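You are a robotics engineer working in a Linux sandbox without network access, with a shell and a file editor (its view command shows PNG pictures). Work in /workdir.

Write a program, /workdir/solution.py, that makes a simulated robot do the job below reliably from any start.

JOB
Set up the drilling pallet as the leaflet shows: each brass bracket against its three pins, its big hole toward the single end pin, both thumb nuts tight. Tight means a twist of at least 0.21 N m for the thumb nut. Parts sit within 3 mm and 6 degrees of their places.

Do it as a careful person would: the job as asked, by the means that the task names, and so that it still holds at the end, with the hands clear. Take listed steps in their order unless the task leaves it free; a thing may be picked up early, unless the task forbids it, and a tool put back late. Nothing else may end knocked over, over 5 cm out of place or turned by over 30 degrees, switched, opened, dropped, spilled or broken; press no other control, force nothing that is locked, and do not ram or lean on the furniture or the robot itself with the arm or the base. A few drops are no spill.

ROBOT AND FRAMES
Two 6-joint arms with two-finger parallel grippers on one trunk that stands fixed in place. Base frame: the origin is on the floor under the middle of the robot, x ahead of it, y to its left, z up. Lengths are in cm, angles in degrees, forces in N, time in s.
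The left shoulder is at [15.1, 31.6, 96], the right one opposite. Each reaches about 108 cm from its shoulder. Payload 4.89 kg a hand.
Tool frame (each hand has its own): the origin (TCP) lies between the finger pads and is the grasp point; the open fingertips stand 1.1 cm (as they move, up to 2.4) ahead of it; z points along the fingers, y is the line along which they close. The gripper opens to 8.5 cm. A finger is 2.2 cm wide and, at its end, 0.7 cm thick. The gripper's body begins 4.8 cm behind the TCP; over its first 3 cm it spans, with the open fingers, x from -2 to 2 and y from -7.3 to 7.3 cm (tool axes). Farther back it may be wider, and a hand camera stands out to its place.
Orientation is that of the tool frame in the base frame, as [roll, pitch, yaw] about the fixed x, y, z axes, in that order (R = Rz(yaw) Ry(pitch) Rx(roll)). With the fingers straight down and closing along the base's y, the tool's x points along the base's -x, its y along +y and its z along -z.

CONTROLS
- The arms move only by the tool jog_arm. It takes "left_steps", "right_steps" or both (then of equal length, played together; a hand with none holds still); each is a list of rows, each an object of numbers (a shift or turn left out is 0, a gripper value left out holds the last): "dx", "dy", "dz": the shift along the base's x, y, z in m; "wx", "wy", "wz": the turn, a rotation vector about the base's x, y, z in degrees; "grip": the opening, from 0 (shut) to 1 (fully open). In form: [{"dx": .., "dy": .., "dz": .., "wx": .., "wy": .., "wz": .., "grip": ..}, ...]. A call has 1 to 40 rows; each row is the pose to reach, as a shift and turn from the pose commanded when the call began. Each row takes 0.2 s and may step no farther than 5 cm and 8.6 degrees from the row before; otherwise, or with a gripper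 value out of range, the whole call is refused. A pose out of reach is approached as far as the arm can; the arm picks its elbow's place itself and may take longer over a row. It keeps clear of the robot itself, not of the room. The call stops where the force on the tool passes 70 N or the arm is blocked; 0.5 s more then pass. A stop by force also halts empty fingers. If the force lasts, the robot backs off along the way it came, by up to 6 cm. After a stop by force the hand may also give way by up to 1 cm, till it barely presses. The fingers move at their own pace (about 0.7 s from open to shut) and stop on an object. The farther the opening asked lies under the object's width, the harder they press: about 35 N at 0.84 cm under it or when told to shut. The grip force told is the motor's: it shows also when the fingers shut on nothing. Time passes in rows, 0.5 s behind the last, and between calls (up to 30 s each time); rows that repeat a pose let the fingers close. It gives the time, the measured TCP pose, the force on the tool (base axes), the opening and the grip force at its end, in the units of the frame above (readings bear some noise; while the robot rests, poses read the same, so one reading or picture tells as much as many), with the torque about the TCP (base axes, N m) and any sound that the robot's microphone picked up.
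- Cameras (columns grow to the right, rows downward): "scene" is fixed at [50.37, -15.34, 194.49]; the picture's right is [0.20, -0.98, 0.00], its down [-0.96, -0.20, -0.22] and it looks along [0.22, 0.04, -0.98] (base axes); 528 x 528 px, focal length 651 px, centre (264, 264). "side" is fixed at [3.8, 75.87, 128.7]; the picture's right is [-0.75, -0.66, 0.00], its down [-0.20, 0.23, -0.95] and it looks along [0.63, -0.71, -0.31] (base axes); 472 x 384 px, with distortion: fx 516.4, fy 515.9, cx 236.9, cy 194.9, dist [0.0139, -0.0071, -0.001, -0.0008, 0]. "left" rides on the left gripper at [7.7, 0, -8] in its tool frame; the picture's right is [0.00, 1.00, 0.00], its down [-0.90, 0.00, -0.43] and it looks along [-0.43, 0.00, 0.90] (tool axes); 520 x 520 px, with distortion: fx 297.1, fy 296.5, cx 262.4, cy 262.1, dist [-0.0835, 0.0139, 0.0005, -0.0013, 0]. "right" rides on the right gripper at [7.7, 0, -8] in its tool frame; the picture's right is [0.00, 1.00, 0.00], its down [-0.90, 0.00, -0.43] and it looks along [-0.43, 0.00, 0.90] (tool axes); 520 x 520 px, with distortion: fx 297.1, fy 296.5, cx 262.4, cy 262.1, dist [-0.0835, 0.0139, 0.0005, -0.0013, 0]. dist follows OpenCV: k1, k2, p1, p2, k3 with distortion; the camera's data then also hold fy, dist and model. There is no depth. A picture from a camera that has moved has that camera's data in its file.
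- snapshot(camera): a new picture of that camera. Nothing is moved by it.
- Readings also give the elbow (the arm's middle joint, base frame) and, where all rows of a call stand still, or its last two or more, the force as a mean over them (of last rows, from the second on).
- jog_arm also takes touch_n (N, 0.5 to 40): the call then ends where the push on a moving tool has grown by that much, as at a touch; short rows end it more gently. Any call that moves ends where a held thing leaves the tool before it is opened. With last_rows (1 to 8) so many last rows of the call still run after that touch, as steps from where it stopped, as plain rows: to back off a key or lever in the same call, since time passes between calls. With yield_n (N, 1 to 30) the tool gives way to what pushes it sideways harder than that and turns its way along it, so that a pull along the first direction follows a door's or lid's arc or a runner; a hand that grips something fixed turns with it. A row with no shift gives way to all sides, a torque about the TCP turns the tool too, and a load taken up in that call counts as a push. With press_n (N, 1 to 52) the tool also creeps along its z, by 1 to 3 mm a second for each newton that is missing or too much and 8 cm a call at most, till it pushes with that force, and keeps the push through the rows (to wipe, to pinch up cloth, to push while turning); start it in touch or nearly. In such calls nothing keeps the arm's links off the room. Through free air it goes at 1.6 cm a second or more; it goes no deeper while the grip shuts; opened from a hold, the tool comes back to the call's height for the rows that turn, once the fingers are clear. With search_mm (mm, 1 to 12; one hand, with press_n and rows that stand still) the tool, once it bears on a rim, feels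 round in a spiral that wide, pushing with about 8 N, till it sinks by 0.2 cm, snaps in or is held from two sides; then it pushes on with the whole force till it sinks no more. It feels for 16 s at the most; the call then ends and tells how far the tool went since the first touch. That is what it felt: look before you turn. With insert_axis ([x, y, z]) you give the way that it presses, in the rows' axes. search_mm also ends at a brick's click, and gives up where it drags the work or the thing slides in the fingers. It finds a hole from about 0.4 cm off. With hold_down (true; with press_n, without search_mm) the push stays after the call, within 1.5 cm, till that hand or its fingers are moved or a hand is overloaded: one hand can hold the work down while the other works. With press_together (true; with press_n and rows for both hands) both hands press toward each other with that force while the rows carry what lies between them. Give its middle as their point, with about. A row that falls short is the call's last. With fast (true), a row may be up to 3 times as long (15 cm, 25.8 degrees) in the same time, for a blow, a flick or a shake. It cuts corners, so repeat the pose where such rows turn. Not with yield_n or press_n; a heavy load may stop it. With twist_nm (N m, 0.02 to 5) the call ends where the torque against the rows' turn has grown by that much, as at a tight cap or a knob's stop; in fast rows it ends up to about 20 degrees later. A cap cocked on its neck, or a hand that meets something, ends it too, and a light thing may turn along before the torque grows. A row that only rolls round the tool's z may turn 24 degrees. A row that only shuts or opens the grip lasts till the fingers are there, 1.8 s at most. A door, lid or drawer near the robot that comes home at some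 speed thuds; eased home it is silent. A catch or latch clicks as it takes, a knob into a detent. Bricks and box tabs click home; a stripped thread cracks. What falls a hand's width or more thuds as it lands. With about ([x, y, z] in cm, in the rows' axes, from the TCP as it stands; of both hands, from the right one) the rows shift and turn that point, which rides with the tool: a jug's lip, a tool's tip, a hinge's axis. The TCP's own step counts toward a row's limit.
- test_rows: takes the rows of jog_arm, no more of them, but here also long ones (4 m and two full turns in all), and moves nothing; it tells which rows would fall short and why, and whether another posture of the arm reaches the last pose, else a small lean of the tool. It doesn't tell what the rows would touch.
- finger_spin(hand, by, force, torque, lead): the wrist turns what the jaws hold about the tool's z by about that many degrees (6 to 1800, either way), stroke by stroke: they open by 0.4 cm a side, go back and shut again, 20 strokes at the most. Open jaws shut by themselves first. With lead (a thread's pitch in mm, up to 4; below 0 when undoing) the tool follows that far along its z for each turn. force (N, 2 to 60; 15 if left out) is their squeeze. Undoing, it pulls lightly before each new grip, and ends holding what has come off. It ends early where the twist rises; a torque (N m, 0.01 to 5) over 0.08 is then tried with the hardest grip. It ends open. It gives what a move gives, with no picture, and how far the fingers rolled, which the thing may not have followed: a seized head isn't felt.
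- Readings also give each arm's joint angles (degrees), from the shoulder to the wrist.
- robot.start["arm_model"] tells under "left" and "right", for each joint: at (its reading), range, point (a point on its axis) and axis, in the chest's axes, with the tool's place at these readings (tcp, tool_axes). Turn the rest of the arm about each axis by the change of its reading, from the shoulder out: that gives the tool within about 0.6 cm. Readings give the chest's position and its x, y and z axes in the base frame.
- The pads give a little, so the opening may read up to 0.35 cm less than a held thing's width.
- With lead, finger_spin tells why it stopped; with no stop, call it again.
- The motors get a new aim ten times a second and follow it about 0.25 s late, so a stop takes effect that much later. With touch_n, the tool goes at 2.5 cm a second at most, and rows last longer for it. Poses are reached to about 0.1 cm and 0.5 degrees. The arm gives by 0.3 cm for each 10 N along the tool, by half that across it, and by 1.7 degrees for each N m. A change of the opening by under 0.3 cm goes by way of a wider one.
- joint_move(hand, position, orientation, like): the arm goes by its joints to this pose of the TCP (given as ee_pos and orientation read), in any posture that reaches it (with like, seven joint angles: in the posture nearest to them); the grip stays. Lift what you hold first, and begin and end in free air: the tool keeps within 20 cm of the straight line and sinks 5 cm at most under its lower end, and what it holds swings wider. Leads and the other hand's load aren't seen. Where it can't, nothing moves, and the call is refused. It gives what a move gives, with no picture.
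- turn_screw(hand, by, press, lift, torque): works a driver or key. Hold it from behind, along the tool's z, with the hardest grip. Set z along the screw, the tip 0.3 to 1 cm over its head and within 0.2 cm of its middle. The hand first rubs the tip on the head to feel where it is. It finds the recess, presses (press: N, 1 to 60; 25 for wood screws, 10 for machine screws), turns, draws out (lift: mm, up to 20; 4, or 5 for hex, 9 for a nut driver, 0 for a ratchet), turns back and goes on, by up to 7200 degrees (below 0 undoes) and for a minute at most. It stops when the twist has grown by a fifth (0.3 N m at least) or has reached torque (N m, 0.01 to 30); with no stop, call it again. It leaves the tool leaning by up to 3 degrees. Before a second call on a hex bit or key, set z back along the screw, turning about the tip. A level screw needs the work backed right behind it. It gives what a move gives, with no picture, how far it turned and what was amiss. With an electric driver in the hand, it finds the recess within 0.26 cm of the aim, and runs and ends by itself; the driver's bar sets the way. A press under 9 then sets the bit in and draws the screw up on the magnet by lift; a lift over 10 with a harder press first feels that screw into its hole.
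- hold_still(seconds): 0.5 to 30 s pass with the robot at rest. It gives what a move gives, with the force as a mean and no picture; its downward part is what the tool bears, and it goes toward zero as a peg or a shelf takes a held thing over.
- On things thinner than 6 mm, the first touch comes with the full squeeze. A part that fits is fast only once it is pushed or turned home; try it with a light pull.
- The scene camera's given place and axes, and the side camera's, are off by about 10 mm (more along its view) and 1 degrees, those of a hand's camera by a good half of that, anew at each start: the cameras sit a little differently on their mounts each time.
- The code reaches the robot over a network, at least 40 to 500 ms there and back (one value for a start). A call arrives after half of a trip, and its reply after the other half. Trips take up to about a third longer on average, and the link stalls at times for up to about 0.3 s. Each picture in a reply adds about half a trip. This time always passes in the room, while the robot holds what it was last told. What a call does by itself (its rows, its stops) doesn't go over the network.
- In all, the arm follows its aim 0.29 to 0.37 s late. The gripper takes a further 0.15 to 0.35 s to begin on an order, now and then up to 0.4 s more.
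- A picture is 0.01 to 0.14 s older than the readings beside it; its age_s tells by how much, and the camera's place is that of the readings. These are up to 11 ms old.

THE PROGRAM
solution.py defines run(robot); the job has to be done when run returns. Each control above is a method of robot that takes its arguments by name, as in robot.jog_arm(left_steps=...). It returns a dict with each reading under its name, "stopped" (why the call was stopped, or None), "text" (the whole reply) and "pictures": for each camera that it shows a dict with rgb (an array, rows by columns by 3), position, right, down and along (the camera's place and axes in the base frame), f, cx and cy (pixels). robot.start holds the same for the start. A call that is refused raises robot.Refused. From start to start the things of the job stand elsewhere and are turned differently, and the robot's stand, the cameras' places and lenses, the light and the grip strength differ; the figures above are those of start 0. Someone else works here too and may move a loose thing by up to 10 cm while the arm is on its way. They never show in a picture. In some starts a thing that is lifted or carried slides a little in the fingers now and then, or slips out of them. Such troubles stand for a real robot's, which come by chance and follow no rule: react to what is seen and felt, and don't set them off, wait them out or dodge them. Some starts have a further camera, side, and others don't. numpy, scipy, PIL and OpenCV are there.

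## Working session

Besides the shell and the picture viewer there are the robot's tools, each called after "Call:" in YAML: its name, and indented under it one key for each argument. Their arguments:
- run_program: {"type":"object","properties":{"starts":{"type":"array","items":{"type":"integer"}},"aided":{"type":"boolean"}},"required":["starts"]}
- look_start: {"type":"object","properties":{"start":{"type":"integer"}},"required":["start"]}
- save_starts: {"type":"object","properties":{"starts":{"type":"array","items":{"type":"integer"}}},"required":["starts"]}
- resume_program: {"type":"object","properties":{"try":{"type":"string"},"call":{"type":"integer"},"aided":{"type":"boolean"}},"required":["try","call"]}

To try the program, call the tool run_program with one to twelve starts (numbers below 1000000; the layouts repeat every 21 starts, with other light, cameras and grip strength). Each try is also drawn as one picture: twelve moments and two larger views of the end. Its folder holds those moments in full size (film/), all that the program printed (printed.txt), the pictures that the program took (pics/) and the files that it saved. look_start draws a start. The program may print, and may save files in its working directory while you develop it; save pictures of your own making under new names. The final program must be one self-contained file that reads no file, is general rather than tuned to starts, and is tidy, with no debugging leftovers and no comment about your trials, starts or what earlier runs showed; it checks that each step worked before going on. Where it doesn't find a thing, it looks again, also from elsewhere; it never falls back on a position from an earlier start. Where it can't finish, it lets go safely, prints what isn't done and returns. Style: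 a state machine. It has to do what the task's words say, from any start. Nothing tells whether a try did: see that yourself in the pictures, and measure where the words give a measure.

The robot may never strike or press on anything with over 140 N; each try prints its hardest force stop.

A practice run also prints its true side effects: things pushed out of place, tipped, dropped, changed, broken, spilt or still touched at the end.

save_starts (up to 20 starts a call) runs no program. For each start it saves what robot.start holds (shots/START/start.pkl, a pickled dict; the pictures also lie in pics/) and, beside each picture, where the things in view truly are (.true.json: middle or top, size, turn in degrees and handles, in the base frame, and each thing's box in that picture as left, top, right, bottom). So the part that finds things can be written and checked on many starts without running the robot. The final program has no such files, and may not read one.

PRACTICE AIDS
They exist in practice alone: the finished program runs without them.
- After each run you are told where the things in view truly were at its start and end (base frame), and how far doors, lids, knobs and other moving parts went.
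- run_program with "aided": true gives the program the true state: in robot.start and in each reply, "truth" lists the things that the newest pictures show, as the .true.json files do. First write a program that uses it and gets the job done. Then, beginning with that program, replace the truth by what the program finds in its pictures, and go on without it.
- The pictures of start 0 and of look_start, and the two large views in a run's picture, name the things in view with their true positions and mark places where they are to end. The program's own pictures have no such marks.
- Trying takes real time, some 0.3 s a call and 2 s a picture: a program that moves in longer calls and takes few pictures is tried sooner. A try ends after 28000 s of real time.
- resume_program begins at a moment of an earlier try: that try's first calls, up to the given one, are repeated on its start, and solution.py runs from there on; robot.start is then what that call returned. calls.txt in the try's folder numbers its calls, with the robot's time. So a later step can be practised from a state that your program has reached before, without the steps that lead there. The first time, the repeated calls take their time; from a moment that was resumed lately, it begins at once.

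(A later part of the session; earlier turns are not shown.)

```bash
cd /workdir && cat src/c_arm.py src/d_plan.py
```

```text
# ---------------------------------------------------------------- the hand and the room it needs

FULL_OPENING = 8.5
PAD_HALF, PAD_LENGTH = 1.1, 3.75
DOWN = turn(180 * Y)


def tip_ahead(opening):
    """How far the fingertips stand ahead of the TCP; they swing forward as they shut."""
    return np.sqrt(5.75 ** 2 - (opening / 2 - 0.57) ** 2) - 3.3


@lru_cache(maxsize=None)
def hand(narrow, wide):
    """The fingers, knuckles and body in the tool frame, as the opening goes from narrow to wide."""
    tip, inner, outer = tip_ahead(narrow), narrow / 2, wide / 2
    fingers = [box(both(half), (s * inner, s * (outer + thick)), (tip - 4.0, tip - short))
               for s in (1, -1) for half, thick, short in ((PAD_HALF, 0.75, 0), (0.75, 1.3, 0.65))]
    knuckles = [box(both(half), (s * (inner + near), s * min(outer + far, 7.5)), (tip - back, tip - front))
                for s in (1, -1) for half, near, far, front, back in (
                    (1.35, 0.4, 3.1, 4.0, 5.5), (1.95, 0, 1.3, 3.9, 7.0),
                    (1.35, -inner / 2, 3.9, 5.5, 7.0), (1.95, -inner, 5.3, 7.0, 11.0))]
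    body = [box(both(3.0), both(3.8), (-9, -4.8)), box((-5.3, 4.5), both(4.5), (-30, -8.5)),
            box((4.5, 10.3), both(1.6), (-12, -7.8))]
    return Shape("black", fingers, pitch=0.45), Shape("black", knuckles, pitch=0.8), Shape("black", body, pitch=2.2)


class Relief:
    """A height map of the bench with what stands on it, as (shape, pose) pairs."""
    PITCH = 0.1
    HALF = np.array([45, 70])

    def __init__(self, centre, level, things):
        self.level, self.low = level, centre[:2] - self.HALF
        self.size = (2 * self.HALF / self.PITCH).astype(int)
        self.maps = {0: np.full(self.size, level, np.float32)}
        for shape, pose in things:
            for solid in shape.solids:
                self.add(solid, pose)

    def cells(self, points):
        return np.round((points[..., :2] - self.low) / self.PITCH).astype(int).clip(0, self.size - 1)

    def add(self, solid, pose):
        cells = self.cells(placed(pose, solid.corners))
        low, high = cells.min(0), cells.max(0)
        planes = solid.planes @ inv(pose)
        beyond = (self.low + lattice(low, high, 1) * self.PITCH) @ planes[:, :2].T + planes[:, 3]
        up = planes[:, 2] >= 0
        top = (-beyond[..., up] / (planes[up, 2] + 1e-9)).min(-1)
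        foot = (-beyond[..., ~up] / (planes[~up, 2] - 1e-9)).max(-1)
        patch = self.maps[0][low[0]:high[0] + 1, low[1]:high[1] + 1]
        np.maximum(patch, top, out=patch, where=top > foot, casting="unsafe")

    def heights(self, points, margin=0):
        """The greatest height within the margin round each point."""
        reach = round(margin / self.PITCH)
        if reach not in self.maps:
            self.maps[reach] = cv2.dilate(self.maps[0], disc(reach))
        cells = self.cells(points)
        return self.maps[reach][cells[..., 0], cells[..., 1]]

    def room(self, poses, points, margin):
        """How far a body made of these points could sink from each pose."""
        rooms = [np.zeros(0)]
        for first in range(0, len(poses), 500):
            some = poses[first:first + 500]
            there = points @ some[:, :3, :3].transpose(0, 2, 1) + some[:, None, :3, 3]
            rooms.append((there[..., 2] - self.heights(there, margin)).min(1))
        return np.concatenate(rooms)

    def hand_room(self, poses, narrow, wide, margin=0.1):
        """How far the hand could sink from each pose of the tool."""
        fingers, knuckles, body = hand(round(narrow, 1), round(wide, 1))
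        return np.minimum.reduce([self.room(poses, fingers.skin, margin),
                                  self.room(poses, knuckles.skin, margin) - 0.2,
                                  self.room(poses, body.skin, 1.5) - 0.7])


# ---------------------------------------------------------------- the arms

HAND_LENGTH, WRIST_LINK, SIDE_OFFSET, FULL_STRETCH = 24.2, 9.97, 13.33, 81.2
WRIST_ROLL = 168
WRIST_HEIGHT = 14
TOUCH = 6


class Trouble(Exception):
    """A step did not work."""


class Arm:
    def __init__(self, robot, side):
        self.robot, self.side = robot, side
        self.inward = 1 if side == "right" else -1
        self.shoulder = np.add(robot.start["chest position"], robot.start["arm_model"][side]["point"][0])
        self.home = shift(42, -46 * self.inward, 100) @ DOWN
        self.bias = np.zeros(3)
        self.reply = robot.start
        self.mount = inv(self.pose) @ told_pose(robot.start["pictures"][side])
        self.calibrated = False

    def reading(self, name):
        return self.reply[f"{self.side}_{name}"]

    @property
    def pose(self):
        pose = shift(*(self.bias + self.reading("ee_pos")))
        pose[:3, :3] = Rotation.from_euler("xyz", self.reading("orientation"), degrees=True).as_matrix()
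        return pose

    @property
    def opening(self):
        return self.reading("opening")

    def wrist(self, places, directions):
        """For places of the TCP and directions of the fingers: the way from the shoulder to the
        end of the forearm, and the direction of the link that follows it."""
        centre = places - HAND_LENGTH * directions - self.shoulder
        offset = self.inward * SIDE_OFFSET
        swing = np.radians(heading(centre)) - np.arcsin((offset / norm(centre[..., :2], axis=-1)).clip(-1, 1))
        across = np.stack([-np.sin(swing), np.cos(swing), 0 * swing], -1)
        link = unit(np.cross(directions, across))
        return centre - WRIST_LINK * link - offset * across, link

    def roll(self, poses):
        """The angle of the last joint."""
        link = self.wrist(poses[..., :3, 3], poses[..., :3, 2])[1]
        return -heading(np.einsum("...i,...ij->...j", -link, poses[..., :3, :3]))

    def strain(self, poses, level, lift=0.0):
        """How awkward each pose is, with a lift from it; infinite where it is out of reach."""
        low, high = (self.wrist(poses[:, :3, 3] + rise * Z, poses[:, :3, 2])[0] for rise in (0, lift))
        spare = FULL_STRETCH - np.maximum(norm(low, axis=1), norm(high, axis=1))
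        roll = abs(self.roll(poses)) / WRIST_ROLL
        possible = (spare > 0) & (roll < 1) & (self.shoulder[2] + low[:, 2] > level + WRIST_HEIGHT)
        return np.where(possible, 0.5 * roll ** 2 + 0.5 * ramp(spare, 2, 0), np.inf)

    def jog(self, poses, opening=None, **options):
        """Leads the tool through the poses. Tells whether something stopped it."""
        start, rows = self.pose, []
        for pose in poses:
            change = np.r_[(pose - start)[:3, 3] / 100, turn_of(pose @ inv(start))].round(6)
            rows.append(dict(zip(("dx", "dy", "dz", "wx", "wy", "wz"), change.tolist())))
            if opening is not None:
                rows[-1]["grip"] = float(np.clip(opening / FULL_OPENING, 0, 1))
        self.reply = self.robot.jog_arm(**{f"{self.side}_steps": rows}, **options)
        return self.reply["stopped"] is not None

    def grip(self, opening):
        self.jog([self.pose], opening)

    def slide(self, way, step=2.0, **options):
        """Moves straight without turning. Tells whether something stopped it."""
        shares = steps(0, 1, max(step / max(norm(way), step), 1 / 38))[1:]
        return self.jog([shift(*(share * way)) @ self.pose for share in [*shares, 1]], **options)

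    def sink(self, target):
        """Lines up over the target and goes down to it, ready to stop at a touch."""
        rises = steps(0, max((self.pose - target)[2, 3], 0.1), 0.5)[::-1]
        return self.jog([shift(z=rise) @ target for rise in [*rises, 0]], touch_n=TOUCH)

    def line(self, target):
        """Closely spaced poses up to the target, the way round that the last joint allows."""
        ends = np.array([self.pose, target])
        rolls = self.roll(ends)
        length = max(norm((ends[1] - ends[0])[:3, 3]), 20 * norm((ends[1] - ends[0])[:3, 2]), np.ptp(rolls) / 4, 1)
        share = steps(0, 1, 0.5 / length)
        blend = np.c_[1 - share, share]
        directions, places = unit(blend @ ends[:, :3, 2]), blend @ ends[:, :3, 3]
        places[:, :2] += HAND_LENGTH * (directions - blend @ ends[:, :3, 2])[:, :2]
        link = self.wrist(places, directions)[1]
        across = Rotation.from_rotvec(directions * (blend @ rolls)[:, None], degrees=True).apply(-link)
        poses = np.tile(np.eye(4), (len(share), 1, 1))
        poses[:, :3] = np.stack([across, np.cross(directions, across), directions, places], -1)
        return poses

    def travel(self, target, relief, opening=None, load=None):
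        """Goes to the target, over whatever is in the way. The load is given by points in the
        tool frame."""
        path = self.line(target)
        openings = sorted([self.opening, self.opening if opening is None else opening])
        room = relief.hand_room(path, *openings, margin=1.5)
        if load is not None:
            room = np.minimum(room, relief.room(path, load, 1.5))
        need = ndimage.maximum_filter1d(path[:, 2, 3] - room + (3.0 if load is None else 1.2), 9)
        need = np.maximum(need, path[:, 2, 3])
        need = np.minimum(np.maximum.accumulate(need), np.maximum.accumulate(need[::-1])[::-1])
        index = np.arange(len(need))
        path[:, 2, 3] = (need - 0.6 * abs(index - index[:, None])).max(1)
        legs = [rows_along(leg, 4.5 if load is None else 3.0)
                for leg in ([self.pose, path[0]], path, [path[-1], target])]
        rows = [pose for leg in legs if leg for pose in leg + leg[-1:]]
        for first in range(0, len(rows), 40):
            if self.jog(rows[first:first + 40], opening):
                raise Trouble(f"the {self.side} arm was stopped on its way")
        if norm((self.pose - target)[:3, 3]) > 0.8 or norm(turn_of(target @ inv(self.pose))) > 3:
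            raise Trouble(f"the {self.side} arm fell short")

    def settle(self, target, point=(0, 0, 0), slack=0.05):
        """Makes up for small errors until a point of the tool is over its place at the target."""
        for _ in range(5):
            pose = self.pose
            turned = norm(turn_of(target @ inv(pose))) > 0.6
            error = placed(target, point) - placed(pose, point)
            if not turned and norm(error[:2]) < slack and abs(error[2]) < 0.3:
                return
            goal = target if turned else shift(*error) @ pose
            self.jog(rows_along([pose, goal], 1.5) + [goal])

    def look(self):
        view = View(self.robot.snapshot(camera=self.side)["pictures"][self.side])
        view.pose = self.pose @ self.mount
        fingers, knuckles, body = hand(*[round(self.opening, 1)] * 2)
        solids = fingers.solids + knuckles.solids + body.solids[:1]
        view.hidden[:] = view.silhouette([placed(self.pose, solid.corners) for solid in solids], 3)
        return view


def rows_along(path, step):
    """Evenly spaced poses along a path, no farther apart than a row may go."""
    path = np.array(path)
    turns = Rotation.from_matrix(path[:, :3, :3])
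    angles = np.degrees((turns[1:] * turns[:-1].inv()).magnitude())
    lengths = norm(np.diff(path[:, :3, 3], axis=0), axis=1)
    total = np.r_[0, np.cumsum(np.maximum(lengths / step, angles / 8.0) + 1e-9)]
    marks = steps(0, total[-1], 1)[1:]
    if total[-1] < 0.01:
        return []
    rows = np.tile(np.eye(4), (len(marks), 1, 1))
    rows[:, :3, :3] = Slerp(total, turns)(marks).as_matrix()
    rows[:, :3, 3] = np.column_stack([np.interp(marks, total, values) for values in path[:, :3, 3].T])
    return list(rows)


# ---------------------------------------------------------------- planning a carry

STEEPEST = 60
HOVER = 5.0
SET_DOWN_COST = 5.0
OPEN_TO_TAKE, OPEN_TO_LEAVE = 0.8, 0.4


def fingertip_places(shape, faces, attitude):
    """Where the fingertips may lie to pinch these faces, and how poor a hold each place gives."""
    low, high = np.array([faces.xs, (0, 0), faces.zs]).T
    across, along = attitude[:3, 0], attitude[:3, 2]
    corners = np.array([(x, 0, z + 0.1) for x in steps(np.floor(low[0]) - 2, np.ceil(high[0]) + 2, 0.125)
                        for z in steps(np.floor(low[2]) - 2, np.ceil(high[2]), 0.25)])
    tips = corners + PAD_HALF * abs(across) * (-np.sign(along[0].round(6)), 0, 1)

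    def covered(points, half, back, front):
        u, v = (points @ axis - (tips @ axis)[:, None] for axis in (across, along))
        return (abs(u) < half) & (v > back) & (v < front)

    squares = lattice(low + (0.05, 0, 0.05), high - (0.05, 0, 0.05), 0.1).reshape(-1, 3)
    touched = covered(squares, PAD_HALF, 1 - PAD_LENGTH, 0)
    area = np.maximum(touched.sum(1), 1)
    centres = touched @ squares / area[:, None]
    skin, middle = (placed(inv(faces.frame), points) for points in (shape.skin, shape.middle))
    wider = skin[abs(skin[:, 1]) > faces.width / 2 + 0.05]
    good = ((area >= min(40, 0.7 * len(squares))) & ~covered(skin[::5], 2.2, -20, -4.2).any(1)
            & ~covered(wider, PAD_HALF + 0.2, -20, 0.2).any(1))
    costs = (faces.cost + np.maximum(min(len(squares), 120) / area - 1, 0) + 0.4 * norm(centres - middle, axis=1)
             + abs((centres - tips) @ across) + 0.3 * abs((tips - centres) @ along - 0.8))
    return tips[good], costs[good]


@lru_cache(maxsize=None)
def grasps(kind):
    """The ways to hold a part: poses of the tool in its frame, the widths held, and their costs."""
    poses, widths, costs = [], [], []
    for faces in kind.faces:
        known = np.zeros((0, 3, 3))
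        for pitch, spin in product(sorted(np.r_[-165:-60:15, -60:60:5, 60:181:15], key=abs), (0, 180)):
            attitude = turn(pitch * Y) @ DOWN @ turn(spin * Z)
            if np.all(norm(known - (faces.frame @ attitude)[:3, :3], axis=(1, 2)) > 0.01):
                known = np.vstack([known, (kind.twins @ faces.frame @ attitude)[:, :3, :3]])
                for tip, cost in zip(*fingertip_places(kind.shape, faces, attitude)):
                    poses.append(faces.frame @ shift(*tip) @ attitude @ shift(z=-tip_ahead(faces.width)))
                    widths.append(faces.width)
                    costs.append(cost)
    return np.array(poses), np.array(widths), np.array(costs)


class Access:
    """What it costs one arm to use each grasp on a part in a given pose."""

    def __init__(self, arm, relief, kind, pose, gap, steepest):
        self.relief, self.gap = relief, gap
        self.grasps, self.widths, _ = grasps(kind)
        self.twins = pose @ kind.twins
        leans = slant(-np.einsum("kij,gj->gki", self.twins[:, :3, :3], self.grasps[:, :3, 2]))
        grasp, twin = np.nonzero(leans < steepest + 0.1)
        tools = self.twins[twin] @ self.grasps[grasp]
        tips = tools[:, 2, 3] + tools[:, 2, 2] * tip_ahead(self.widths[grasp]) - PAD_HALF * abs(tools[:, 2, 0])
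        keep = (abs(tools[:, 2, 1]) < 0.6) & (tips > relief.level)
        grasp, twin, tools = grasp[keep], twin[keep], tools[keep]
        self.costs = np.full(leans.shape, np.inf)
        self.costs[grasp, twin] = (arm.strain(tools, relief.level, HOVER) + (leans[grasp, twin] / 30) ** 2
                                   + leans[grasp, twin] / 100 + 8 * abs(tools[:, 2, 1]))
        self.checked = np.zeros(len(leans), bool)

    def check(self, numbers):
        """Adds the cost of lacking room to these grasps, and gives their costs."""
        new = numbers[~self.checked[numbers]]
        self.checked[new] = True
        for width in np.unique(self.widths[new]):
            alike = new[self.widths[new] == width]
            for margin, cost in ((0.1, np.inf), (0.3, 0.7), (0.6, 0.3)):
                row, twin = np.nonzero(np.isfinite(self.costs[alike]))
                tools = self.twins[twin] @ self.grasps[alike[row]]
                tight = self.relief.hand_room(tools, width, width + self.gap, margin) < 0.05
                self.costs[alike[row[tight]], twin[tight]] += cost
        return self.costs[numbers].min(1)

    def twin(self, number):
        return self.twins[self.costs[number].argmin()]


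@dataclass
class Carry:
    """A way to take a part from the pose start and leave it in the pose end."""
    cost: float = np.inf
    arm: Arm = None
    grasp: np.ndarray = None
    width: float = 0.0
    start: np.ndarray = None
    end: np.ndarray = None
    seats: bool = False


def cheapest(carries):
    return min(carries, key=lambda carry: carry.cost, default=Carry())


def best_carry(kind, taking, leaving, extra=0.0):
    """The best carry between two poses, whose accesses are given by arm."""
    poses, widths, costs = grasps(kind)
    best = Carry()
    for arm in [arm for arm in taking if arm in leaving]:
        take, leave = taking[arm], leaving[arm]
        bounds = extra + costs + take.costs.min(1) + leave.costs.min(1)
        order = np.argsort(bounds)
        for first in range(0, len(order), 30):
            some = order[first:first + 30]
            some = some[bounds[some] < best.cost]
            if not len(some):
                break
            totals = extra + costs[some] + leave.check(some)
            totals[np.isfinite(totals)] += take.check(some[np.isfinite(totals)])
            if totals.min() < best.cost:
                n = some[totals.argmin()]
                best = Carry(totals.min(), arm, poses[n], widths[n], take.twin(n), leave.twin(n))
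    return best


def next_carry(arms, relief, kind, pose, seat, place):
    """The first carry on a part's way to its seat. Where no one grasp serves for both ends, the
    way leads over the free place, to change the hand or the grasp or to turn the part over."""
    def access(where, gap=OPEN_TO_TAKE, steepest=STEEPEST):
        return {arm: Access(arm, relief, kind, where, gap, steepest) for arm in arms}

    def onward(start, goals):
        return cheapest(best_carry(kind, start, goal, cost) for cost, goal in goals)

    start, stops = access(pose), []
    goals = [(0.0, access(shift(z=kind.drop) @ seat, OPEN_TO_LEAVE, 10 if kind is NUTS else STEEPEST))]
    best = onward(start, goals)
    if best.arm:
        best.end, best.seats = shift(z=-kind.drop) @ best.end, True
    for rests in (kind.rests[:1], kind.rests[1:], []):
        if best.cost < min([cost for cost, _ in goals], default=np.inf) + SET_DOWN_COST:
            break
        stops += [access(shift(*(place + resting_height(kind.shape, rest) * Z)) @ stance @ shift(*-kind.shape.middle))
                  for rest in rests for stance in stances(kind, rest, 30)]
        goals = [(onward(stop, goals).cost + SET_DOWN_COST, stop) for stop in stops]
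        goals = [(cost, stop) for cost, stop in goals if cost < np.inf]
        stops = [stop for stop in stops if all(stop is not goal for _, goal in goals)]
        best = cheapest([best, onward(start, goals)])
    return best


@lru_cache(maxsize=None)
def view_attitudes():
    leans = [shift()] + [turn(lean * turn(way * Z)[:3, 0]) for lean in range(10, 51, 10) for way in range(0, 360, 20)]
    return np.array([lean @ turn(yaw * Z) @ DOWN for lean in leans for yaw in range(0, 360, 20)])


def viewpoint(arm, relief, spot, distance, wish):
    """The cost and the pose of the tool at which its camera best looks at a spot. The wish
    gives costs for poses of the tool and for directions from the spot to the camera."""
    poses = shift(*spot) @ view_attitudes() @ shift(*-placed(arm.mount, distance * Z))
    toward = -(poses @ arm.mount)[:, :3, 2]
    sight = spot + toward[:, None] * steps(2.5, distance, 0.5)[:, None]
    costs = (arm.strain(poses, relief.level) + (slant(-poses[:, :3, 2]) / 60) ** 2 + wish(poses, toward)
             + abs(arm.roll(poses) - arm.roll(arm.pose)) / 400
             + 3 * (relief.heights(sight, 0.6) > sight[..., 2]).any(1))
    costs[slant(toward) > 55] = np.inf
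    costs[np.isfinite(costs)] += np.where(
        relief.hand_room(poses[np.isfinite(costs)], 0, FULL_OPENING, 1.5) > 2, 0, np.inf)
    return costs.min(), poses[costs.argmin()]
```

```bash
cd /workdir && cat src/e_bench.py src/f_job.py
```

```text
# ---------------------------------------------------------------- what is known of the bench

CLUTTER_HEIGHT = 9


@dataclass(eq=False)
class Part:
    kind: Kind
    pose: np.ndarray
    racked: bool = False

    @property
    def middle(self):
        return placed(self.pose, self.kind.shape.middle)


@dataclass(eq=False)
class Seat:
    kind: Kind
    place: np.ndarray  # in the pallet's frame
    filled: bool = False


@dataclass(eq=False)
class Spot:
    """Something not yet recognised, between an eye and an outline on the bench."""
    eye: np.ndarray
    outline: np.ndarray
    looks: int = 0

    @property
    def middle(self):
        outline = self.at(self.outline[0, 2] + 1)
        return (outline.min(0) + outline.max(0)) / 2

    def at(self, height):
        return self.eye + (self.outline - self.eye) * (height - self.eye[2]) / (self.outline[0, 2] - self.eye[2])

    def places(self, height, pitch):
        outline = self.at(height)
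        margin = np.array([0.7, 0.7, 0])
        return lattice(outline.min(0) - margin, outline.max(0) + margin, pitch)[:, :, 0].reshape(-1, 3)

    def as_clutter(self, level):
        return Shape("grey", [Solid(np.vstack([self.at(level), self.at(level + CLUTTER_HEIGHT)]))]), shift()


class Bench:
    def __init__(self, pallet):
        self.pallet = pallet
        self.rack = self.leaflet = self.outline = None
        self.rack_known = False
        self.parts, self.clutter, self.spots = [], [], []
        self.seats = [Seat(kind, turn(station * Z) @ place)
                      for kind in LEAFLET_ORDER for station in (0, 180) for place in kind.seats]

    @property
    def level(self):
        return self.pallet[2, 3] - PALLET_HEIGHT

    @property
    def middle(self):
        return self.pallet[:3, 3] - PALLET_HEIGHT * Z

    def things(self, without=None):
        """The shapes and poses of all known things."""
        things = [(PALLET, self.pallet), (RACK, self.rack), (PEGS, self.rack), (LEAFLET, self.leaflet)]
        things += [(seat.kind.shape, self.pallet @ seat.place)
                   for seat in self.seats if seat.filled and seat is not without]
        things += [(part.kind.shape, part.pose) for part in self.parts if part is not without]
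        return [(shape, pose) for shape, pose in things if pose is not None]

    def around(self, spot, without=None):
        """The things that may hide something at this spot."""
        return [(shape, pose) for shape, pose in self.things(without)
                if norm((placed(pose, shape.middle) - spot)[:2]) < shape.radius + 6]

    def relief(self, without=None):
        unknown = [spot.as_clutter(self.level) for spot in self.spots if spot is not without]
        return Relief(self.pallet[:3, 3], self.level, self.things(without) + self.clutter + unknown)

    def missing(self, kind):
        """How many parts of a kind are still needed but not known to lie anywhere."""
        return (sum(seat.kind is kind and not seat.filled for seat in self.seats)
                - sum(part.kind is kind for part in self.parts))

    def sockets(self):
        """The kinds and poses of the parts that the rack can hold."""
        return ([(PINS, self.rack @ shift(x, y, 0.4)) for x, y in RACK_HOLES]
                + [(WASHERS, self.rack @ shift(x, y, 2.6)) for x, y in RACK_PEGS])

    def find_rack(self, view):
        fit = found_slab(view, RACK, "blue", self.level)
        if fit.score < 0.3:
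            raise Trouble("the rack is not to be seen")
        ways = [fit.pose, fit.pose @ turn(180 * Z)]
        if self.rack is None:
            rings = np.vstack([circle((x, y, 3.0), 0.8)[0] for x, y in RACK_PEGS])
            self.rack = min(ways, key=lambda way: sampled(view.grey, view.project(placed(way, rings))).mean())
        pose = min(ways, key=lambda way: norm((way - self.rack)[:3, 0]))
        if not self.rack_known or apart(RACK, pose, self.rack) > 1.0:
            self.rack, self.rack_known = pose, False
            self.parts = [part for part in self.parts if not part.racked]

    def read_rack(self, views):
        """Notes, from close views, where the rack stands and what it holds."""
        fit = found_near(views, RACK, self.rack, 1.5, range(-4, 5, 2))
        if fit.score < 0.4:
            raise Trouble("the rack is not where it was seen")
        self.rack, self.rack_known = fit.pose, True
        for kind, pose in self.sockets():
            fit = refined(views, kind.shape, pose, 0.05 * SLIDING, self.around(pose[:3, 3]))
            trace("socket", kind.name, fit)
            if fit.edges > 0.42:
                self.parts.append(Part(kind, fit.pose, racked=True))

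    def survey(self, view):
        """Brings the loose things up to date from a picture of the whole bench."""
        self.leaflet = found_leaflet(view, self.middle)
        self.find_rack(view)
        odd = view.tints["bench"] < 0.5
        wood = ndimage.binary_opening(~odd, disc(0.6 * view.scale(self.middle)))
        self.outline = view.on_level(cv2.convexHull(max(blobs(wood), key=cv2.contourArea)), self.level)
        self.parts = [part for part in self.parts
                      if part.racked or odd[view.covered_by(part.kind.shape, part.pose)].mean() > 0.5]
        self.clutter = []
        self.spots, large = self.unexplained(view)
        self.clutter = [spot.as_clutter(self.level) for spot in large]

    def inland(self, point):
        """How far a point lies inside the bench's edge."""
        return cv2.pointPolygonTest(self.outline[:, :2].astype(np.float32), point[:2].tolist(), True)

    def unexplained(self, view):
        """The spots of a view that no known thing accounts for: those that may be parts, and others."""
        scale = view.scale(self.middle)
        odd = (view.tints["bench"] < 0.5) & (view.hidden == 0)
        odd &= ndimage.binary_erosion(view.silhouette([self.outline]), disc(3))
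        for shape, pose in self.things() + self.clutter + [(kind.shape, pose) for kind, pose in self.sockets()]:
            odd &= ~view.covered_by(shape, pose, {LEAFLET: 1.2, PALLET: 0.25}.get(shape, 0.5) * scale)
        odd = ndimage.binary_opening(odd, np.ones((max(3, int(0.5 * scale)),) * 2))
        small, large, cluttered = [], [], np.zeros_like(odd)
        for blob in sorted(blobs(ndimage.binary_dilation(odd)), key=cv2.contourArea, reverse=True):
            spot = Spot(view.eye, view.on_level(cv2.convexHull(blob), self.level))
            length = max(cv2.minAreaRect(spot.outline[:, :2].astype(np.float32))[1])
            if length > 19 or norm(spot.middle - self.middle) > 47 or cluttered[tuple(blob.T[::-1])].any():
                large.append(spot)
                cluttered |= view.silhouette([spot.outline], 0.6 * scale)
            elif cv2.contourArea(blob) > 0.7 * scale ** 2 and self.inland(spot.middle) > 0:
                small.append(spot)
        return small, large

    def guesses(self, spot, views, kinds, tumbled):
        """The parts that may lie at a spot, as (kind, fit) with the best first."""
        blockers = self.around(spot.middle)
        found = []
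        for kind in kinds:
            for rest in kind.rests if tumbled else [UPRIGHT]:
                middles = spot.places(self.level + resting_height(kind.shape, rest), search_pitch(kind.shape))
                fits = searched(views, kind.shape, stances(kind, rest, 10), middles, SLIDING, blockers)
                found += [(kind, fit) for fit in fits]
        return sorted(found, key=lambda guess: -guess[1].score)

    def free_place(self, part):
        """A clear place on the bench, handy for both arms, where a part can be set down."""
        relief = self.relief(without=part)
        clear = ndimage.distance_transform_edt(relief.maps[0] < self.level + 0.1) * relief.PITCH
        places = self.middle + lattice((-25, -35, 0), (0, 45, 0), 1.0).reshape(-1, 3)
        room = np.minimum(clear[tuple(relief.cells(places).T)], [self.inland(place) - 3 for place in places])
        costs = (-np.minimum(room, part.kind.shape.radius + 4) + 0.08 * norm(places[:, :2] - (72, -5), axis=1)
                 + 0.02 * norm(places - part.middle, axis=1))
        return places[costs.argmin()]


def apart(shape, pose, other):
    """The farthest that a point of a shape lies from where it would be in the other pose."""
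    return norm(placed(pose, shape.corners) - placed(other, shape.corners), axis=1).max()


# ---------------------------------------------------------------- the job

USUAL_BENCH_HEIGHT = 75
THREAD_PITCH_MM = 1.25
MOST_TROUBLES = 3


class Job:
    """Each state is a method that does one step, checks it, and returns the next state."""

    def __init__(self, robot):
        self.robot = robot
        self.arms = [Arm(robot, "right"), Arm(robot, "left")]
        self.bench = self.scene_pose = None
        self.views = []
        self.part = self.seat = self.carry = self.held = None
        self.troubles = 0

    # ---- helpers

    def overview(self):
        view = View(self.robot.snapshot(camera="scene")["pictures"]["scene"])
        if self.scene_pose is not None:
            view.pose = self.scene_pose
        return view

    def park(self, arm):
        if norm((arm.pose - arm.home)[:3, 3]) > 1:
            relief = self.bench.relief() if self.bench else Relief(arm.home[:3, 3], USUAL_BENCH_HEIGHT, [])
            arm.travel(arm.home, relief)

    def use(self, arm):
        """Makes way for an arm to work."""
        for other in self.arms:
            if other is not arm:
                self.park(other)
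        self.arm = arm
        if not arm.calibrated:
            self.calibrate(arm)

    def calibrate(self, arm):
        """Looks at the pallet's bushes from several sides, to learn how the hand's camera sits
        and where the pallet is."""
        bench, shots = self.bench, []
        relief, pallet = bench.relief(), bench.pallet

        def wish(poses, toward):
            if not shots:
                return slant(toward) / 30
            gaps = [norm((poses - tool)[:, :3, :3] * (1, 0, 2.5), axis=(1, 2)) for _, tool, _ in shots]
            return -1.5 * np.min(gaps, axis=0) + ramp(slant(toward), 40, 55)

        for distance in (36, 26, 26, 26, 26):
            arm.travel(viewpoint(arm, relief, pallet[:3, 3], distance, wish)[1], relief, FULL_OPENING)
            view = arm.look()
            bushes = bush_pixels(view, pallet, 2.5 if shots else 7)
            if len(bushes) >= (1 if shots else 4):
                shots.append((view, arm.pose, bushes))
                arm.mount, pallet, _ = adjusted(shots, arm.mount, pallet)
        shots = [(view, tool, bush_pixels(view, pallet, 1) or bushes) for view, tool, bushes in shots]
        if len(shots) < 4:
            raise Trouble("the pallet's bushes are not to be seen")
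        arm.mount, pallet, error = adjusted(shots, arm.mount, pallet)
        trace("calibrated", arm.side, [len(s[2]) for s in shots], error, pallet)
        if error > 0.5:
            raise Trouble("the views of the pallet disagree")
        if any(other.calibrated for other in self.arms):
            arm.bias = (bench.pallet - pallet)[:3, 3]
        else:
            bench.pallet = pallet
        for view, tool, _ in shots:
            view.pose = shift(*arm.bias) @ tool @ arm.mount
            self.views.append(view)
        arm.calibrated = True

    def look_at(self, spot, distance, wish, without=None):
        """Takes a close view of a spot with the hand that is best placed for it."""
        relief = self.bench.relief(without)
        choices = {arm: viewpoint(arm, relief, spot, distance, wish) for arm in self.arms}
        arm = min(self.arms, key=lambda arm: choices[arm][0] + (arm is not self.arm))
        if np.isinf(choices[arm][0]):
            return None
        self.use(arm)
        arm.travel(choices[arm][1], self.bench.relief(), FULL_OPENING)
        self.views.append(arm.look())
        return self.views[-1]

    def views_of(self, points):
        """The nearest of the recent views that show these points."""
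        middle = points.mean(0)
        good = [view for view in self.views if view.shows(view.project(points)).mean() > 0.9
                and slant(unit(view.eye - middle)) < 60 and norm(view.eye - middle) < 42]
        return sorted(good, key=lambda view: norm(view.eye - middle))[:3]

    def holding(self):
        return abs(self.arm.opening - self.carry.width + 0.1) < 0.3

    def height(self):
        """How far the held part is above where it is to be left."""
        return (self.arm.pose @ self.held - self.carry.end)[2, 3]

    # ---- states: finding things

    def find_pallet(self):
        for arm in self.arms:
            self.park(arm)
        view = self.overview()
        fit = found_slab(view, PALLET, "white", USUAL_BENCH_HEIGHT + PALLET_HEIGHT)
        if fit.score < 0.3:
            raise Trouble("the pallet is not to be seen")
        self.bench = Bench(fit.pose)
        self.bench.survey(view)
        self.use(self.arm)
        view.pose = self.scene_pose = aligned(view, fit.pose, self.bench.pallet)
        self.bench.survey(view)
        return self.identify

    def survey(self):
        for arm in self.arms:
            self.park(arm)
        self.views = []
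        self.bench.survey(self.overview())
        return self.identify

    def identify(self):
        """Finds out what lies at one of the spots, from as many sides as that takes."""
        bench = self.bench
        if not bench.rack_known:
            return self.read_rack
        if not bench.spots or all(bench.missing(kind) <= 0 for kind in LEAFLET_ORDER):
            bench.clutter += [spot.as_clutter(bench.level) for spot in bench.spots]
            bench.spots = []
            return self.choose
        spot = min(bench.spots, key=lambda spot: (-spot.looks, norm(spot.middle - bench.middle)))
        views = self.views_of(spot.middle + lattice((-3, -3, -1), (3, 3, 2), 3).reshape(-1, 3))
        guesses = bench.guesses(spot, views, LEAFLET_ORDER, tumbled=spot.looks > 1) if views else []
        kind, fit = guesses[0] if guesses else (None, Fit(shift()))
        if kind is BRACKETS:
            other = refined(views, BRACKET, fit.pose @ turn(180 * Z), SLIDING, bench.around(spot.middle))
            fit, other = sorted([fit, other], key=lambda way: -way.holes)
        trace("spot", spot.middle, len(views), kind, fit)
        if fit.score > 0.5 and (kind is not BRACKETS or fit.holes > other.holes + 0.25):
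            bench.parts.append(Part(kind, fit.pose))
        elif spot.looks < 3:
            def wish(poses, toward):
                if kind is BRACKETS:
                    return 6 * ramp(abs(toward @ fit.pose[:3, 1]), 0.65, 0)
                likeness = [toward @ unit(view.eye - spot.middle) for view in views] or [0.5]
                return abs(slant(toward) - 25) / 30 + 4 * np.max(likeness, axis=0)

            spot.looks += 1
            self.look_at(spot.middle, 22 if views else 30, wish, without=spot)
            return self.identify
        else:
            bench.clutter.append(spot.as_clutter(bench.level))
        bench.spots.remove(spot)
        return self.identify

    def read_rack(self):
        corners = placed(self.bench.rack, RACK.corners)
        if not self.views_of(corners):
            self.look_at(corners.mean(0), 28, lambda poses, toward: slant(toward) / 20)
        self.bench.read_rack(self.views_of(corners) or self.views[-1:])
        return self.identify

    # ---- states: moving a part

    def choose(self):
        """Picks the next seat in the leaflet's order, a part for it and the way to carry it."""
        bench = self.bench
        seats = [seat for seat in bench.seats if not seat.filled]
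        if not seats:
            return self.finish
        kind = seats[0].kind
        seats = sorted((seat for seat in seats if seat.kind is kind), key=lambda seat: (bench.pallet @ seat.place)[1, 3])
        parts = sorted((part for part in bench.parts if part.kind is kind), key=lambda part: (part.racked, part.middle[1]))
        for self.part, self.seat in product(parts, seats):
            self.carry = next_carry(self.arms, bench.relief(without=self.part), kind, self.part.pose,
                                    bench.pallet @ self.seat.place, bench.free_place(self.part))
            if self.carry.arm:
                trace("CARRY", kind, self.carry.arm.side, self.carry.cost, self.carry.seats, self.carry.width, self.part.pose, self.carry.end, "tool", self.carry.start @ self.carry.grasp, self.carry.end @ self.carry.grasp)
                return self.approach
        trace("SKIP", kind)
        seats[0].filled = True
        return self.choose

    def approach(self):
        """Goes over the part and looks where exactly it lies."""
        part, carry = self.part, self.carry
        self.use(carry.arm)
        self.views = []
        self.arm.travel(shift(z=HOVER) @ carry.start @ carry.grasp, self.bench.relief(), carry.width + OPEN_TO_TAKE)
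        fit = found_near([self.arm.look()], part.kind.shape, carry.start, 0.4,
                         blockers=self.bench.around(part.middle, without=part))
        trace("aim", fit, apart(part.kind.shape, fit.pose, carry.start))
        if fit.edges < 0.4:
            self.bench.parts.remove(part)
            self.bench.rack_known &= not part.racked
            raise Trouble(f"the {part.kind.name} is not where it was")
        part.pose = carry.start = fit.pose
        return self.take

    def take(self):
        arm, carry = self.arm, self.carry
        target = carry.start @ carry.grasp
        arm.sink(target)
        if (arm.pose - target)[2, 3] > 0.25:
            raise Trouble(f"the fingers met something beside the {self.part.kind.name}")
        arm.settle(target, slack=0.15)
        error = inv(target) @ arm.pose
        arm.grip(0)
        if not self.holding():
            raise Trouble(f"the fingers missed the {self.part.kind.name}")
        self.held = inv(carry.grasp @ shift(*error[:3, 3] * (1, 0, 1)) @ turn(turn_of(error) * Y))
        self.bench.parts.remove(self.part)
        return self.bring

    def bring(self):
        """Carries the part over its place and looks how it sits in the fingers."""
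        arm, carry, shape = self.arm, self.carry, self.part.kind.shape
        relief, target = self.bench.relief(), carry.end @ inv(self.held)
        room = relief.hand_room(target[None], carry.width, carry.width, 1.5)[0]
        over = shift(z=1.2 + max(self.part.kind.entry * carry.seats, -room)) @ target
        arm.travel(over, relief, load=placed(self.held, shape.skin[::3]))
        if not self.holding():
            raise Trouble(f"the {self.part.kind.name} slipped")
        fit = found_in_hand(arm.look(), shape, arm.pose @ self.held, arm.pose)
        slide = (arm.pose @ self.held - fit.pose)[2, 3]
        trace("in hand", fit, slide)
        if slide > 0.3:
            self.held = inv(arm.pose) @ shift(z=-slide) @ arm.pose @ self.held
        return self.lower

    def lower(self):
        """Lowers the part into its place, feeling for the way in if it catches."""
        arm, carry, kind = self.arm, self.carry, self.part.kind
        target = carry.end @ inv(self.held)
        over = shift(z=kind.entry * carry.seats + 0.3) @ target
        if not arm.sink(over) and carry.seats:
            arm.settle(over, self.held[:3, 3])
        trace("over", (arm.pose @ self.held - carry.end)[:3, 3], turn_of(arm.pose @ inv(target)))
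        arm.slide(-(self.height() + 0.3) * Z, 0.3, touch_n=TOUCH)
        trace("in", (arm.pose @ self.held - carry.end)[:3, 3])
        if kind is NUTS and carry.seats:
            return self.tighten
        if self.height() > 0.55:
            arm.jog([arm.pose] * 3, press_n=8, search_mm=4, insert_axis=[0, 0, -1])
            trace("SEARCHED", (arm.pose @ self.held - carry.end)[:3, 3])
        if self.height() > 0.55:
            raise Trouble(f"the {kind.name} does not go in")
        return self.push_home if kind is BRACKETS and carry.seats else self.release

    def push_home(self):
        """Slides the bracket against the two side pins, then against the end pin."""
        for axis in (1, 0):
            self.arm.slide(0.4 * self.carry.end[:3, axis], 0.08, touch_n=3)
            trace("pushed", (inv(self.carry.end) @ self.arm.pose @ self.held)[:3, 3])
        return self.release

    def tighten(self):
        arm = self.arm
        arm.jog([arm.pose] * 3, press_n=5)
        trace("pressed", self.height())
        for _ in range(3):
            arm.reply = self.robot.finger_spin(hand=arm.side, by=900, torque=0.4, lead=THREAD_PITCH_MM)
            trace("spun", self.height(), {k: v for k, v in arm.reply.items() if not k.startswith(("left", "right", "arm", "chest", "text"))})
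            if arm.reply["stopped"]:
                break
        arm.grip(0)
        for angle in (3, 3, 3):
            arm.jog([arm.pose @ turn(angle * Z)] * 4)
        return self.release

    def release(self):
        """Lets go, backs off and looks whether the part lies as it should."""
        arm, carry, kind = self.arm, self.carry, self.part.kind
        arm.grip(carry.width + OPEN_TO_LEAVE)
        self.held = None
        arm.slide(HOVER * Z)
        fit = found_near([arm.look()], kind.shape, carry.end, 0.3, blockers=self.bench.around(carry.end[:3, 3]))
        trace("left", fit, apart(kind.shape, fit.pose, carry.end))
        if carry.seats:
            self.seat.filled = True
        else:
            self.bench.parts.append(Part(kind, fit.pose))
        return self.choose

    def recover(self):
        arm = self.arm
        self.troubles += 1
        if self.troubles > 12:
            return None
        arm.look()
        arm.grip(min(arm.opening + 0.6, FULL_OPENING))
        arm.slide(HOVER * Z)
        arm.grip(FULL_OPENING)
        arm.look()
        return self.survey

    # ---- states: the end

    def finish(self):
        for arm in self.arms:
            self.park(arm)


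def run(robot):
    job = Job(robot)
    state = job.find_pallet
    while state:
        try:
            state = state()
        except Trouble as trouble:
            print(trouble)
            state = job.recover
```

```bash
cd /workdir && cat dev/hook.py dev/build.py dev/lib.py dev/lg dev/t_hand.py dev/t.py dev/util.py
```

```text
# ======== development hook (not part of the final program)
import pickle as _pk, time as _time, zlib as _zl, base64 as _b64, io as _io, traceback as _tb
np.set_printoptions(suppress=True, linewidth=200, precision=2)
_LOG = open("log.txt", "w"); _G = dict(n=0, t=0, truth=None, views=[], job=None)
def _fmt(a):
    if isinstance(a, Fit): return f"<{_fmt(a.pose)} e{a.edges:.2f} h{a.holes:.2f} c{a.colour:.2f} v{a.seen:.2f} S{a.score:.2f}>"
    if isinstance(a, np.ndarray) and a.shape == (4, 4): return f"({a[0,3]:.2f},{a[1,3]:.2f},{a[2,3]:.2f} y{heading(a[:3,0]):.1f} t{slant(a[:3,2]):.1f})"
    if isinstance(a, (float, np.floating)): return f"{a:.2f}"
    if isinstance(a, Kind): return a.name
    if isinstance(a, (list, tuple)): return "[" + " ".join(map(_fmt, a)) + "]"
    return str(a)
def trace(*a):
    print(f"{_G['n']:3d} {_G['t']:.0f}s", *map(_fmt, a), file=_LOG, flush=True)
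class _P(_pk.Pickler):
    def persistent_id(s, o):
        if isinstance(o, _Spy): return "robot"
        if isinstance(o, (Kind, Shape)):
            for k, v in globals().items():
                if v is o: return k
        if isinstance(o, type) and globals().get(o.__name__) is o: return o.__name__
class _U(_pk.Unpickler):
    def persistent_load(s, k): return _G["robot"] if k == "robot" else globals()[k]
class _Spy:
    def __init__(s, r): s._r = r; s.start = r.start; s.Refused = r.Refused
    def __getattr__(s, name):
        def call(**kw):
            r = getattr(s._r, name)(**kw); _G["n"] += 1; _G["t"] = r.get("time", _G["t"])
            if "truth" in r: _G["truth"] = r["truth"]
            if name == "snapshot": trace("  .snap", kw["camera"])
            else:
                side = kw.get("hand") or ("left" if "left_steps" in kw else "right")
                trace("  ." + name[:4], side[0], len(kw.get(side + "_steps", ())), {k: v for k, v in kw.items() if "steps" not in k} or "", r[side + "_ee_pos"], "F", r[side + "_wrist_force"], "T", r[side + "_ft_torque"], "o", r[side + "_opening"], r["stopped"] or "", r["text"][:r["text"].find("time:")] + r["text"][-300:] if name != "jog_arm" else "")
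            return r
        return call
_look = Arm.look
def _look2(self):
    v = _look(self); _G["views"].append(dict(n=_G["n"], side=self.side, pose=v.pose, tool=self.pose, opening=self.opening, truth=_G["truth"], view=v)); return v
Arm.look = _look2
def _state(job):
    d = dict(job.__dict__); d["views"] = []
    for k, v in d.items():
        if isinstance(v, (View, Relief)) or callable(v) and k != "robot": d[k] = None
    f = _io.BytesIO(); _P(f).dump(d); return f.getvalue()
_STATES = {}
def _wrap(name):
    f = getattr(Job, name)
    def g(self):
        _G["job"] = self; _STATES[_G["n"], name] = _state(self); t = _time.process_time()
        trace("==", name)
        try: return f(self)
        except Trouble as e: trace("!! TROUBLE", e); raise
        finally:
            if _time.process_time() - t > 5: trace("   cpu", _time.process_time() - t)
    g.__name__ = name
    setattr(Job, name, g)
_names = list(Job.__dict__)
for _n in _names[_names.index("find_pallet"):]:
    if callable(Job.__dict__[_n]) and Job.__dict__[_n].__code__.co_argcount == 1: _wrap(_n)
_run = run; _RESUME = None
def run(robot):
    robot = _G["robot"] = _Spy(robot)
    if _RESUME:
        _G["n"], name, blob = _RESUME
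        def first(self):
            self.__dict__.update(_U(_io.BytesIO(_zl.decompress(_b64.b64decode(blob)))).load())
            for a in self.arms: a.reply = robot.start
            return getattr(self, name)
        Job.find_pallet = first
    try: _run(robot)
    except Exception: trace(_tb.format_exc()); raise
    finally:
        _STATES[_G["n"], "end"] = _state(_G["job"])
        for v in _G["views"]: v["pose"] = v.pop("view").pose
        _pk.dump(dict(views=_G["views"], states=_STATES), open("dump.pkl", "wb"))
        print("calls", _G["n"], "time", _G["t"], "cpu", round(_time.process_time()))
"""build.py [final] | [extra.py ...] [resume RUN CALL [STATE]]"""
import sys,glob,re,pickle,zlib,base64
a=sys.argv[1:]
src=''.join(open(f).read() for f in sorted(glob.glob('/workdir/src/*.py')))
if a==['final']:
    src=re.sub(r'^ *trace\(.*\n','',src,flags=re.M)
else:
    src+=open('/workdir/dev/hook.py').read()
    for f in a:
        if f.endswith('.py'): src+=open(f).read()
    if 'resume' in a:
        r=a[a.index('resume')+1:]
        d=glob.glob(f'/workdir/runs/{int(r[0]):03d}_*')[0];S=pickle.load(open(d+'/dump.pkl','rb'))['states']
        k=[k for k in S if k[0]==int(r[1])][0];print(d,k)
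        src+=f"\n_RESUME=({k[0]},{(r[2] if r[2:] else k[1])!r},{base64.b64encode(zlib.compress(S[k]))!r})\n"
open('/workdir/solution.py','w').write(src)
import sys,time,glob; sys.path.insert(0,'/workdir/dev')
from util import *
for _f in sorted(glob.glob('/workdir/src/*.py')): exec(compile(open(_f).read(),_f,'exec'))
class Fake:
    def __init__(s,n): s.start=start(n)
KIND={'locating pin':PINS,'rest block':BLOCKS,'brass bracket':BRACKETS,'heel post':POSTS,'strap clamp':STRAPS,'thick washer':WASHERS}
def true_parts(s):
    out=[]
    for t in truth(s):
        k=KIND[t['name']]
        out.append((k,shift(*t['centre'][:2],t['foot_top_z'][0])@turn((t['yaw']+{BLOCKS:90,BRACKETS:90,STRAPS:180}.get(k,0))*Z)))
    return out
def draw(v,things,zoom=1,crop=None,col=(0,255,0),im=None):
    if im is None: im=cv2.resize(v.rgb.astype(np.uint8),None,fx=zoom,fy=zoom,interpolation=cv2.INTER_CUBIC)
    for sh,p in things:
        for u in Trace(v,sh,p).pixels:
            u=np.round((u+.5)*zoom-.5).astype(int)
            if 0<=u[0]<im.shape[1] and 0<=u[1]<im.shape[0]: im[u[1],u[0]]=col
    return im
import io as _io
_h=open('/workdir/dev/hook.py').read()
exec(_h[_h.index('def _fmt'):_h.index('def trace')])
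def trace(*a): print(*map(_fmt,a))
class _U(pickle.Unpickler):
    def persistent_load(s,k): return None if k=='robot' else globals()[k]
class Run:
    def __init__(s,n,st='*'):
        s.dir=glob.glob(f'/workdir/runs/{n:03d}_start{st}')[0];s.start=int(s.dir.split('start')[1].split('_')[0]);d=pickle.load(open(s.dir+'/dump.pkl','rb'))
        s.info={v['n']:v for v in d['views']};s.states=d['states']
        snaps=[int(l.split()[0]) for l in open(s.dir+'/log.txt') if '.snap' in l]
        fs=sorted(glob.glob(s.dir+'/pics/*.png'),key=lambda f:int(os.path.basename(f).split('_')[0]))
        s.files=dict(zip(snaps,fs[len(fs)-len(snaps):]))
    def job(s,n=None,name=None):
        k=[k for k in s.states if (n is None or k[0]<=n) and name in(None,k[1])][-1]
        j=Job.__new__(Job);j.__dict__.update(_U(_io.BytesIO(s.states[k])).load());return j
    def view(s,n):
        v=View(loadpic(s.files[n]))
        if n in s.info:
            i=s.info[n];v.pose=i['pose'];f,k,b=hand(*[round(i['opening'],1)]*2)
            v.hidden[:]=v.silhouette([placed(i['tool'],x.corners) for x in f.solids+k.solids+b.solids[:1]],3)
        else: v.pose=s.job().scene_pose
        return v
    def scenes(s): return [n for n in s.files if n not in s.info]
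#!/bin/bash
# lg RUN START [from call [to call]] : trace without calls ; lgv = with calls
f=$(ls -d /workdir/runs/$(printf %03d $1)_start$2 /workdir/runs/$(printf %03d $1)_start$2_* 2>/dev/null)/log.txt
if [ -z "$3" ]; then grep -v -e '  \.' -e '==' -e socket $f | cut -c1-210; else awk -v a=$3 -v b=${4:-9999} '$1+0>=a && $1+0<=b' $f | sed 's/stopped in row/ST/; s/(.* hand)//; s/the force on the tool changed.*/touch/' | cut -c1-260; fi
from lib import *
def true_near(R,n,kind,mid):
    tr=R.info[n]['truth']
    if not tr: return None
    th=tr if isinstance(tr,list) else tr.get('things',[])
    th=[t for t in th if KIND.get(t['name']) is kind]
    return min(th,key=lambda t:norm(t['centre']-mid),default=None)
if __name__=='__main__':
  ims=[]
  for a in sys.argv[1:]:
    R=Run(*map(int,a.split(':')))
    for n,name in R.states:
        if name!='lower' or n not in R.info: continue
        j=R.job(n,name);i=R.info[n];p=i['tool']@j.held;k=j.part.kind;m=placed(p,k.shape.middle)
        t=true_near(R,n,k,m)
        trace(a,n,k,t and (t['centre']-m,'tool',(t['centre']-m)@i['tool'][:3,:3],'tilt',t['tilt']),'lean',slant(-i['tool'][:3,2]))
        f=found_in_hand(R.view(n),k.shape,p,i['tool']);trace('      ',f,placed(f.pose,k.shape.middle)-m)
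        ims.append(draw(R.view(n),[(k.shape,f.pose)],2)[440:840,325:725])
  sheet(ims[-15:],5,'/workdir/v/a.png')
from lib import *
for R in (Run(9),Run(10,3),Run(10,7)):
    j=R.job();b=j.bench
    nuts=[sp.middle for sp in b.spots if min(norm(p[:3,3]-sp.middle) for k,p in true_parts(R.start))>3 and sp.middle[1]<0]
    b.spots=[];b.parts=[Part(k,shift(z=b.level-74)@p,k in(PINS,WASHERS)) for k,p in true_parts(R.start)]+[Part(NUTS,shift(*(n-Z))) for n in nuts]
    while True:
        t=time.time()
        try:
            if j.choose().__name__=='finish':break
        except Trouble as e: print(e);break
        if time.time()-t>3: print('   ',time.time()-t)
        b.parts.remove(j.part)
        if j.carry.seats: j.seat.filled=True
        else: b.parts.append(Part(j.part.kind,j.carry.end))
import pickle, json, glob, os, cv2, numpy as np
np.set_printoptions(suppress=True, linewidth=200, precision=3)
def start(s): return pickle.load(open(f'/workdir/shots/{s}/start.pkl','rb'))
def truth(s):
    seen={}
    for f in glob.glob(f'/workdir/shots/{s}/pics/*.true.json'):
        for t in json.load(open(f))['things']: seen[(t['name'],tuple(t['centre']))]=t
    return list(seen.values())
def loadpic(f):
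    j=json.load(open(f[:-4]+'.json'))
    for k in ('position','right','down','along','dist'):
        if k in j: j[k]=np.array(j[k],float)
    j['rgb']=cv2.imread(f)[:,:,::-1].copy(); return j
def proj(c,P):
    q=(np.asarray(P,float)-c['position'])@np.array([c['right'],c['down'],c['along']]).T
    x,y=q[...,0]/q[...,2],q[...,1]/q[...,2]
    k1,k2,p1,p2,k3=c.get('dist',np.zeros(5)); r=x*x+y*y; g=1+r*(k1+r*(k2+r*k3))
    return np.stack([c['f']*(x*g+2*p1*x*y+p2*(r+2*x*x))+c['cx'],c.get('fy',c['f'])*(y*g+p1*(r+2*y*y)+2*p2*x*y)+c['cy']],-1)
def sheet(ims,n,path,rgb=True):
    h=max(i.shape[0] for i in ims);w=max(i.shape[1] for i in ims)
    ims=[np.pad(i if i.ndim==3 else np.dstack([i]*3),((0,h-i.shape[0]),(0,w-i.shape[1]),(0,0))) for i in ims]
    while len(ims)%n: ims.append(ims[0]*0)
    o=np.vstack([np.hstack(ims[i:i+n]) for i in range(0,len(ims),n)])
    cv2.imwrite(path,o[:,:,::-1] if rgb else o)
def lastrun(k=-1): return sorted(glob.glob('/workdir/runs/*'),key=lambda d:int(os.path.basename(d).split('_')[0]))[k]
```

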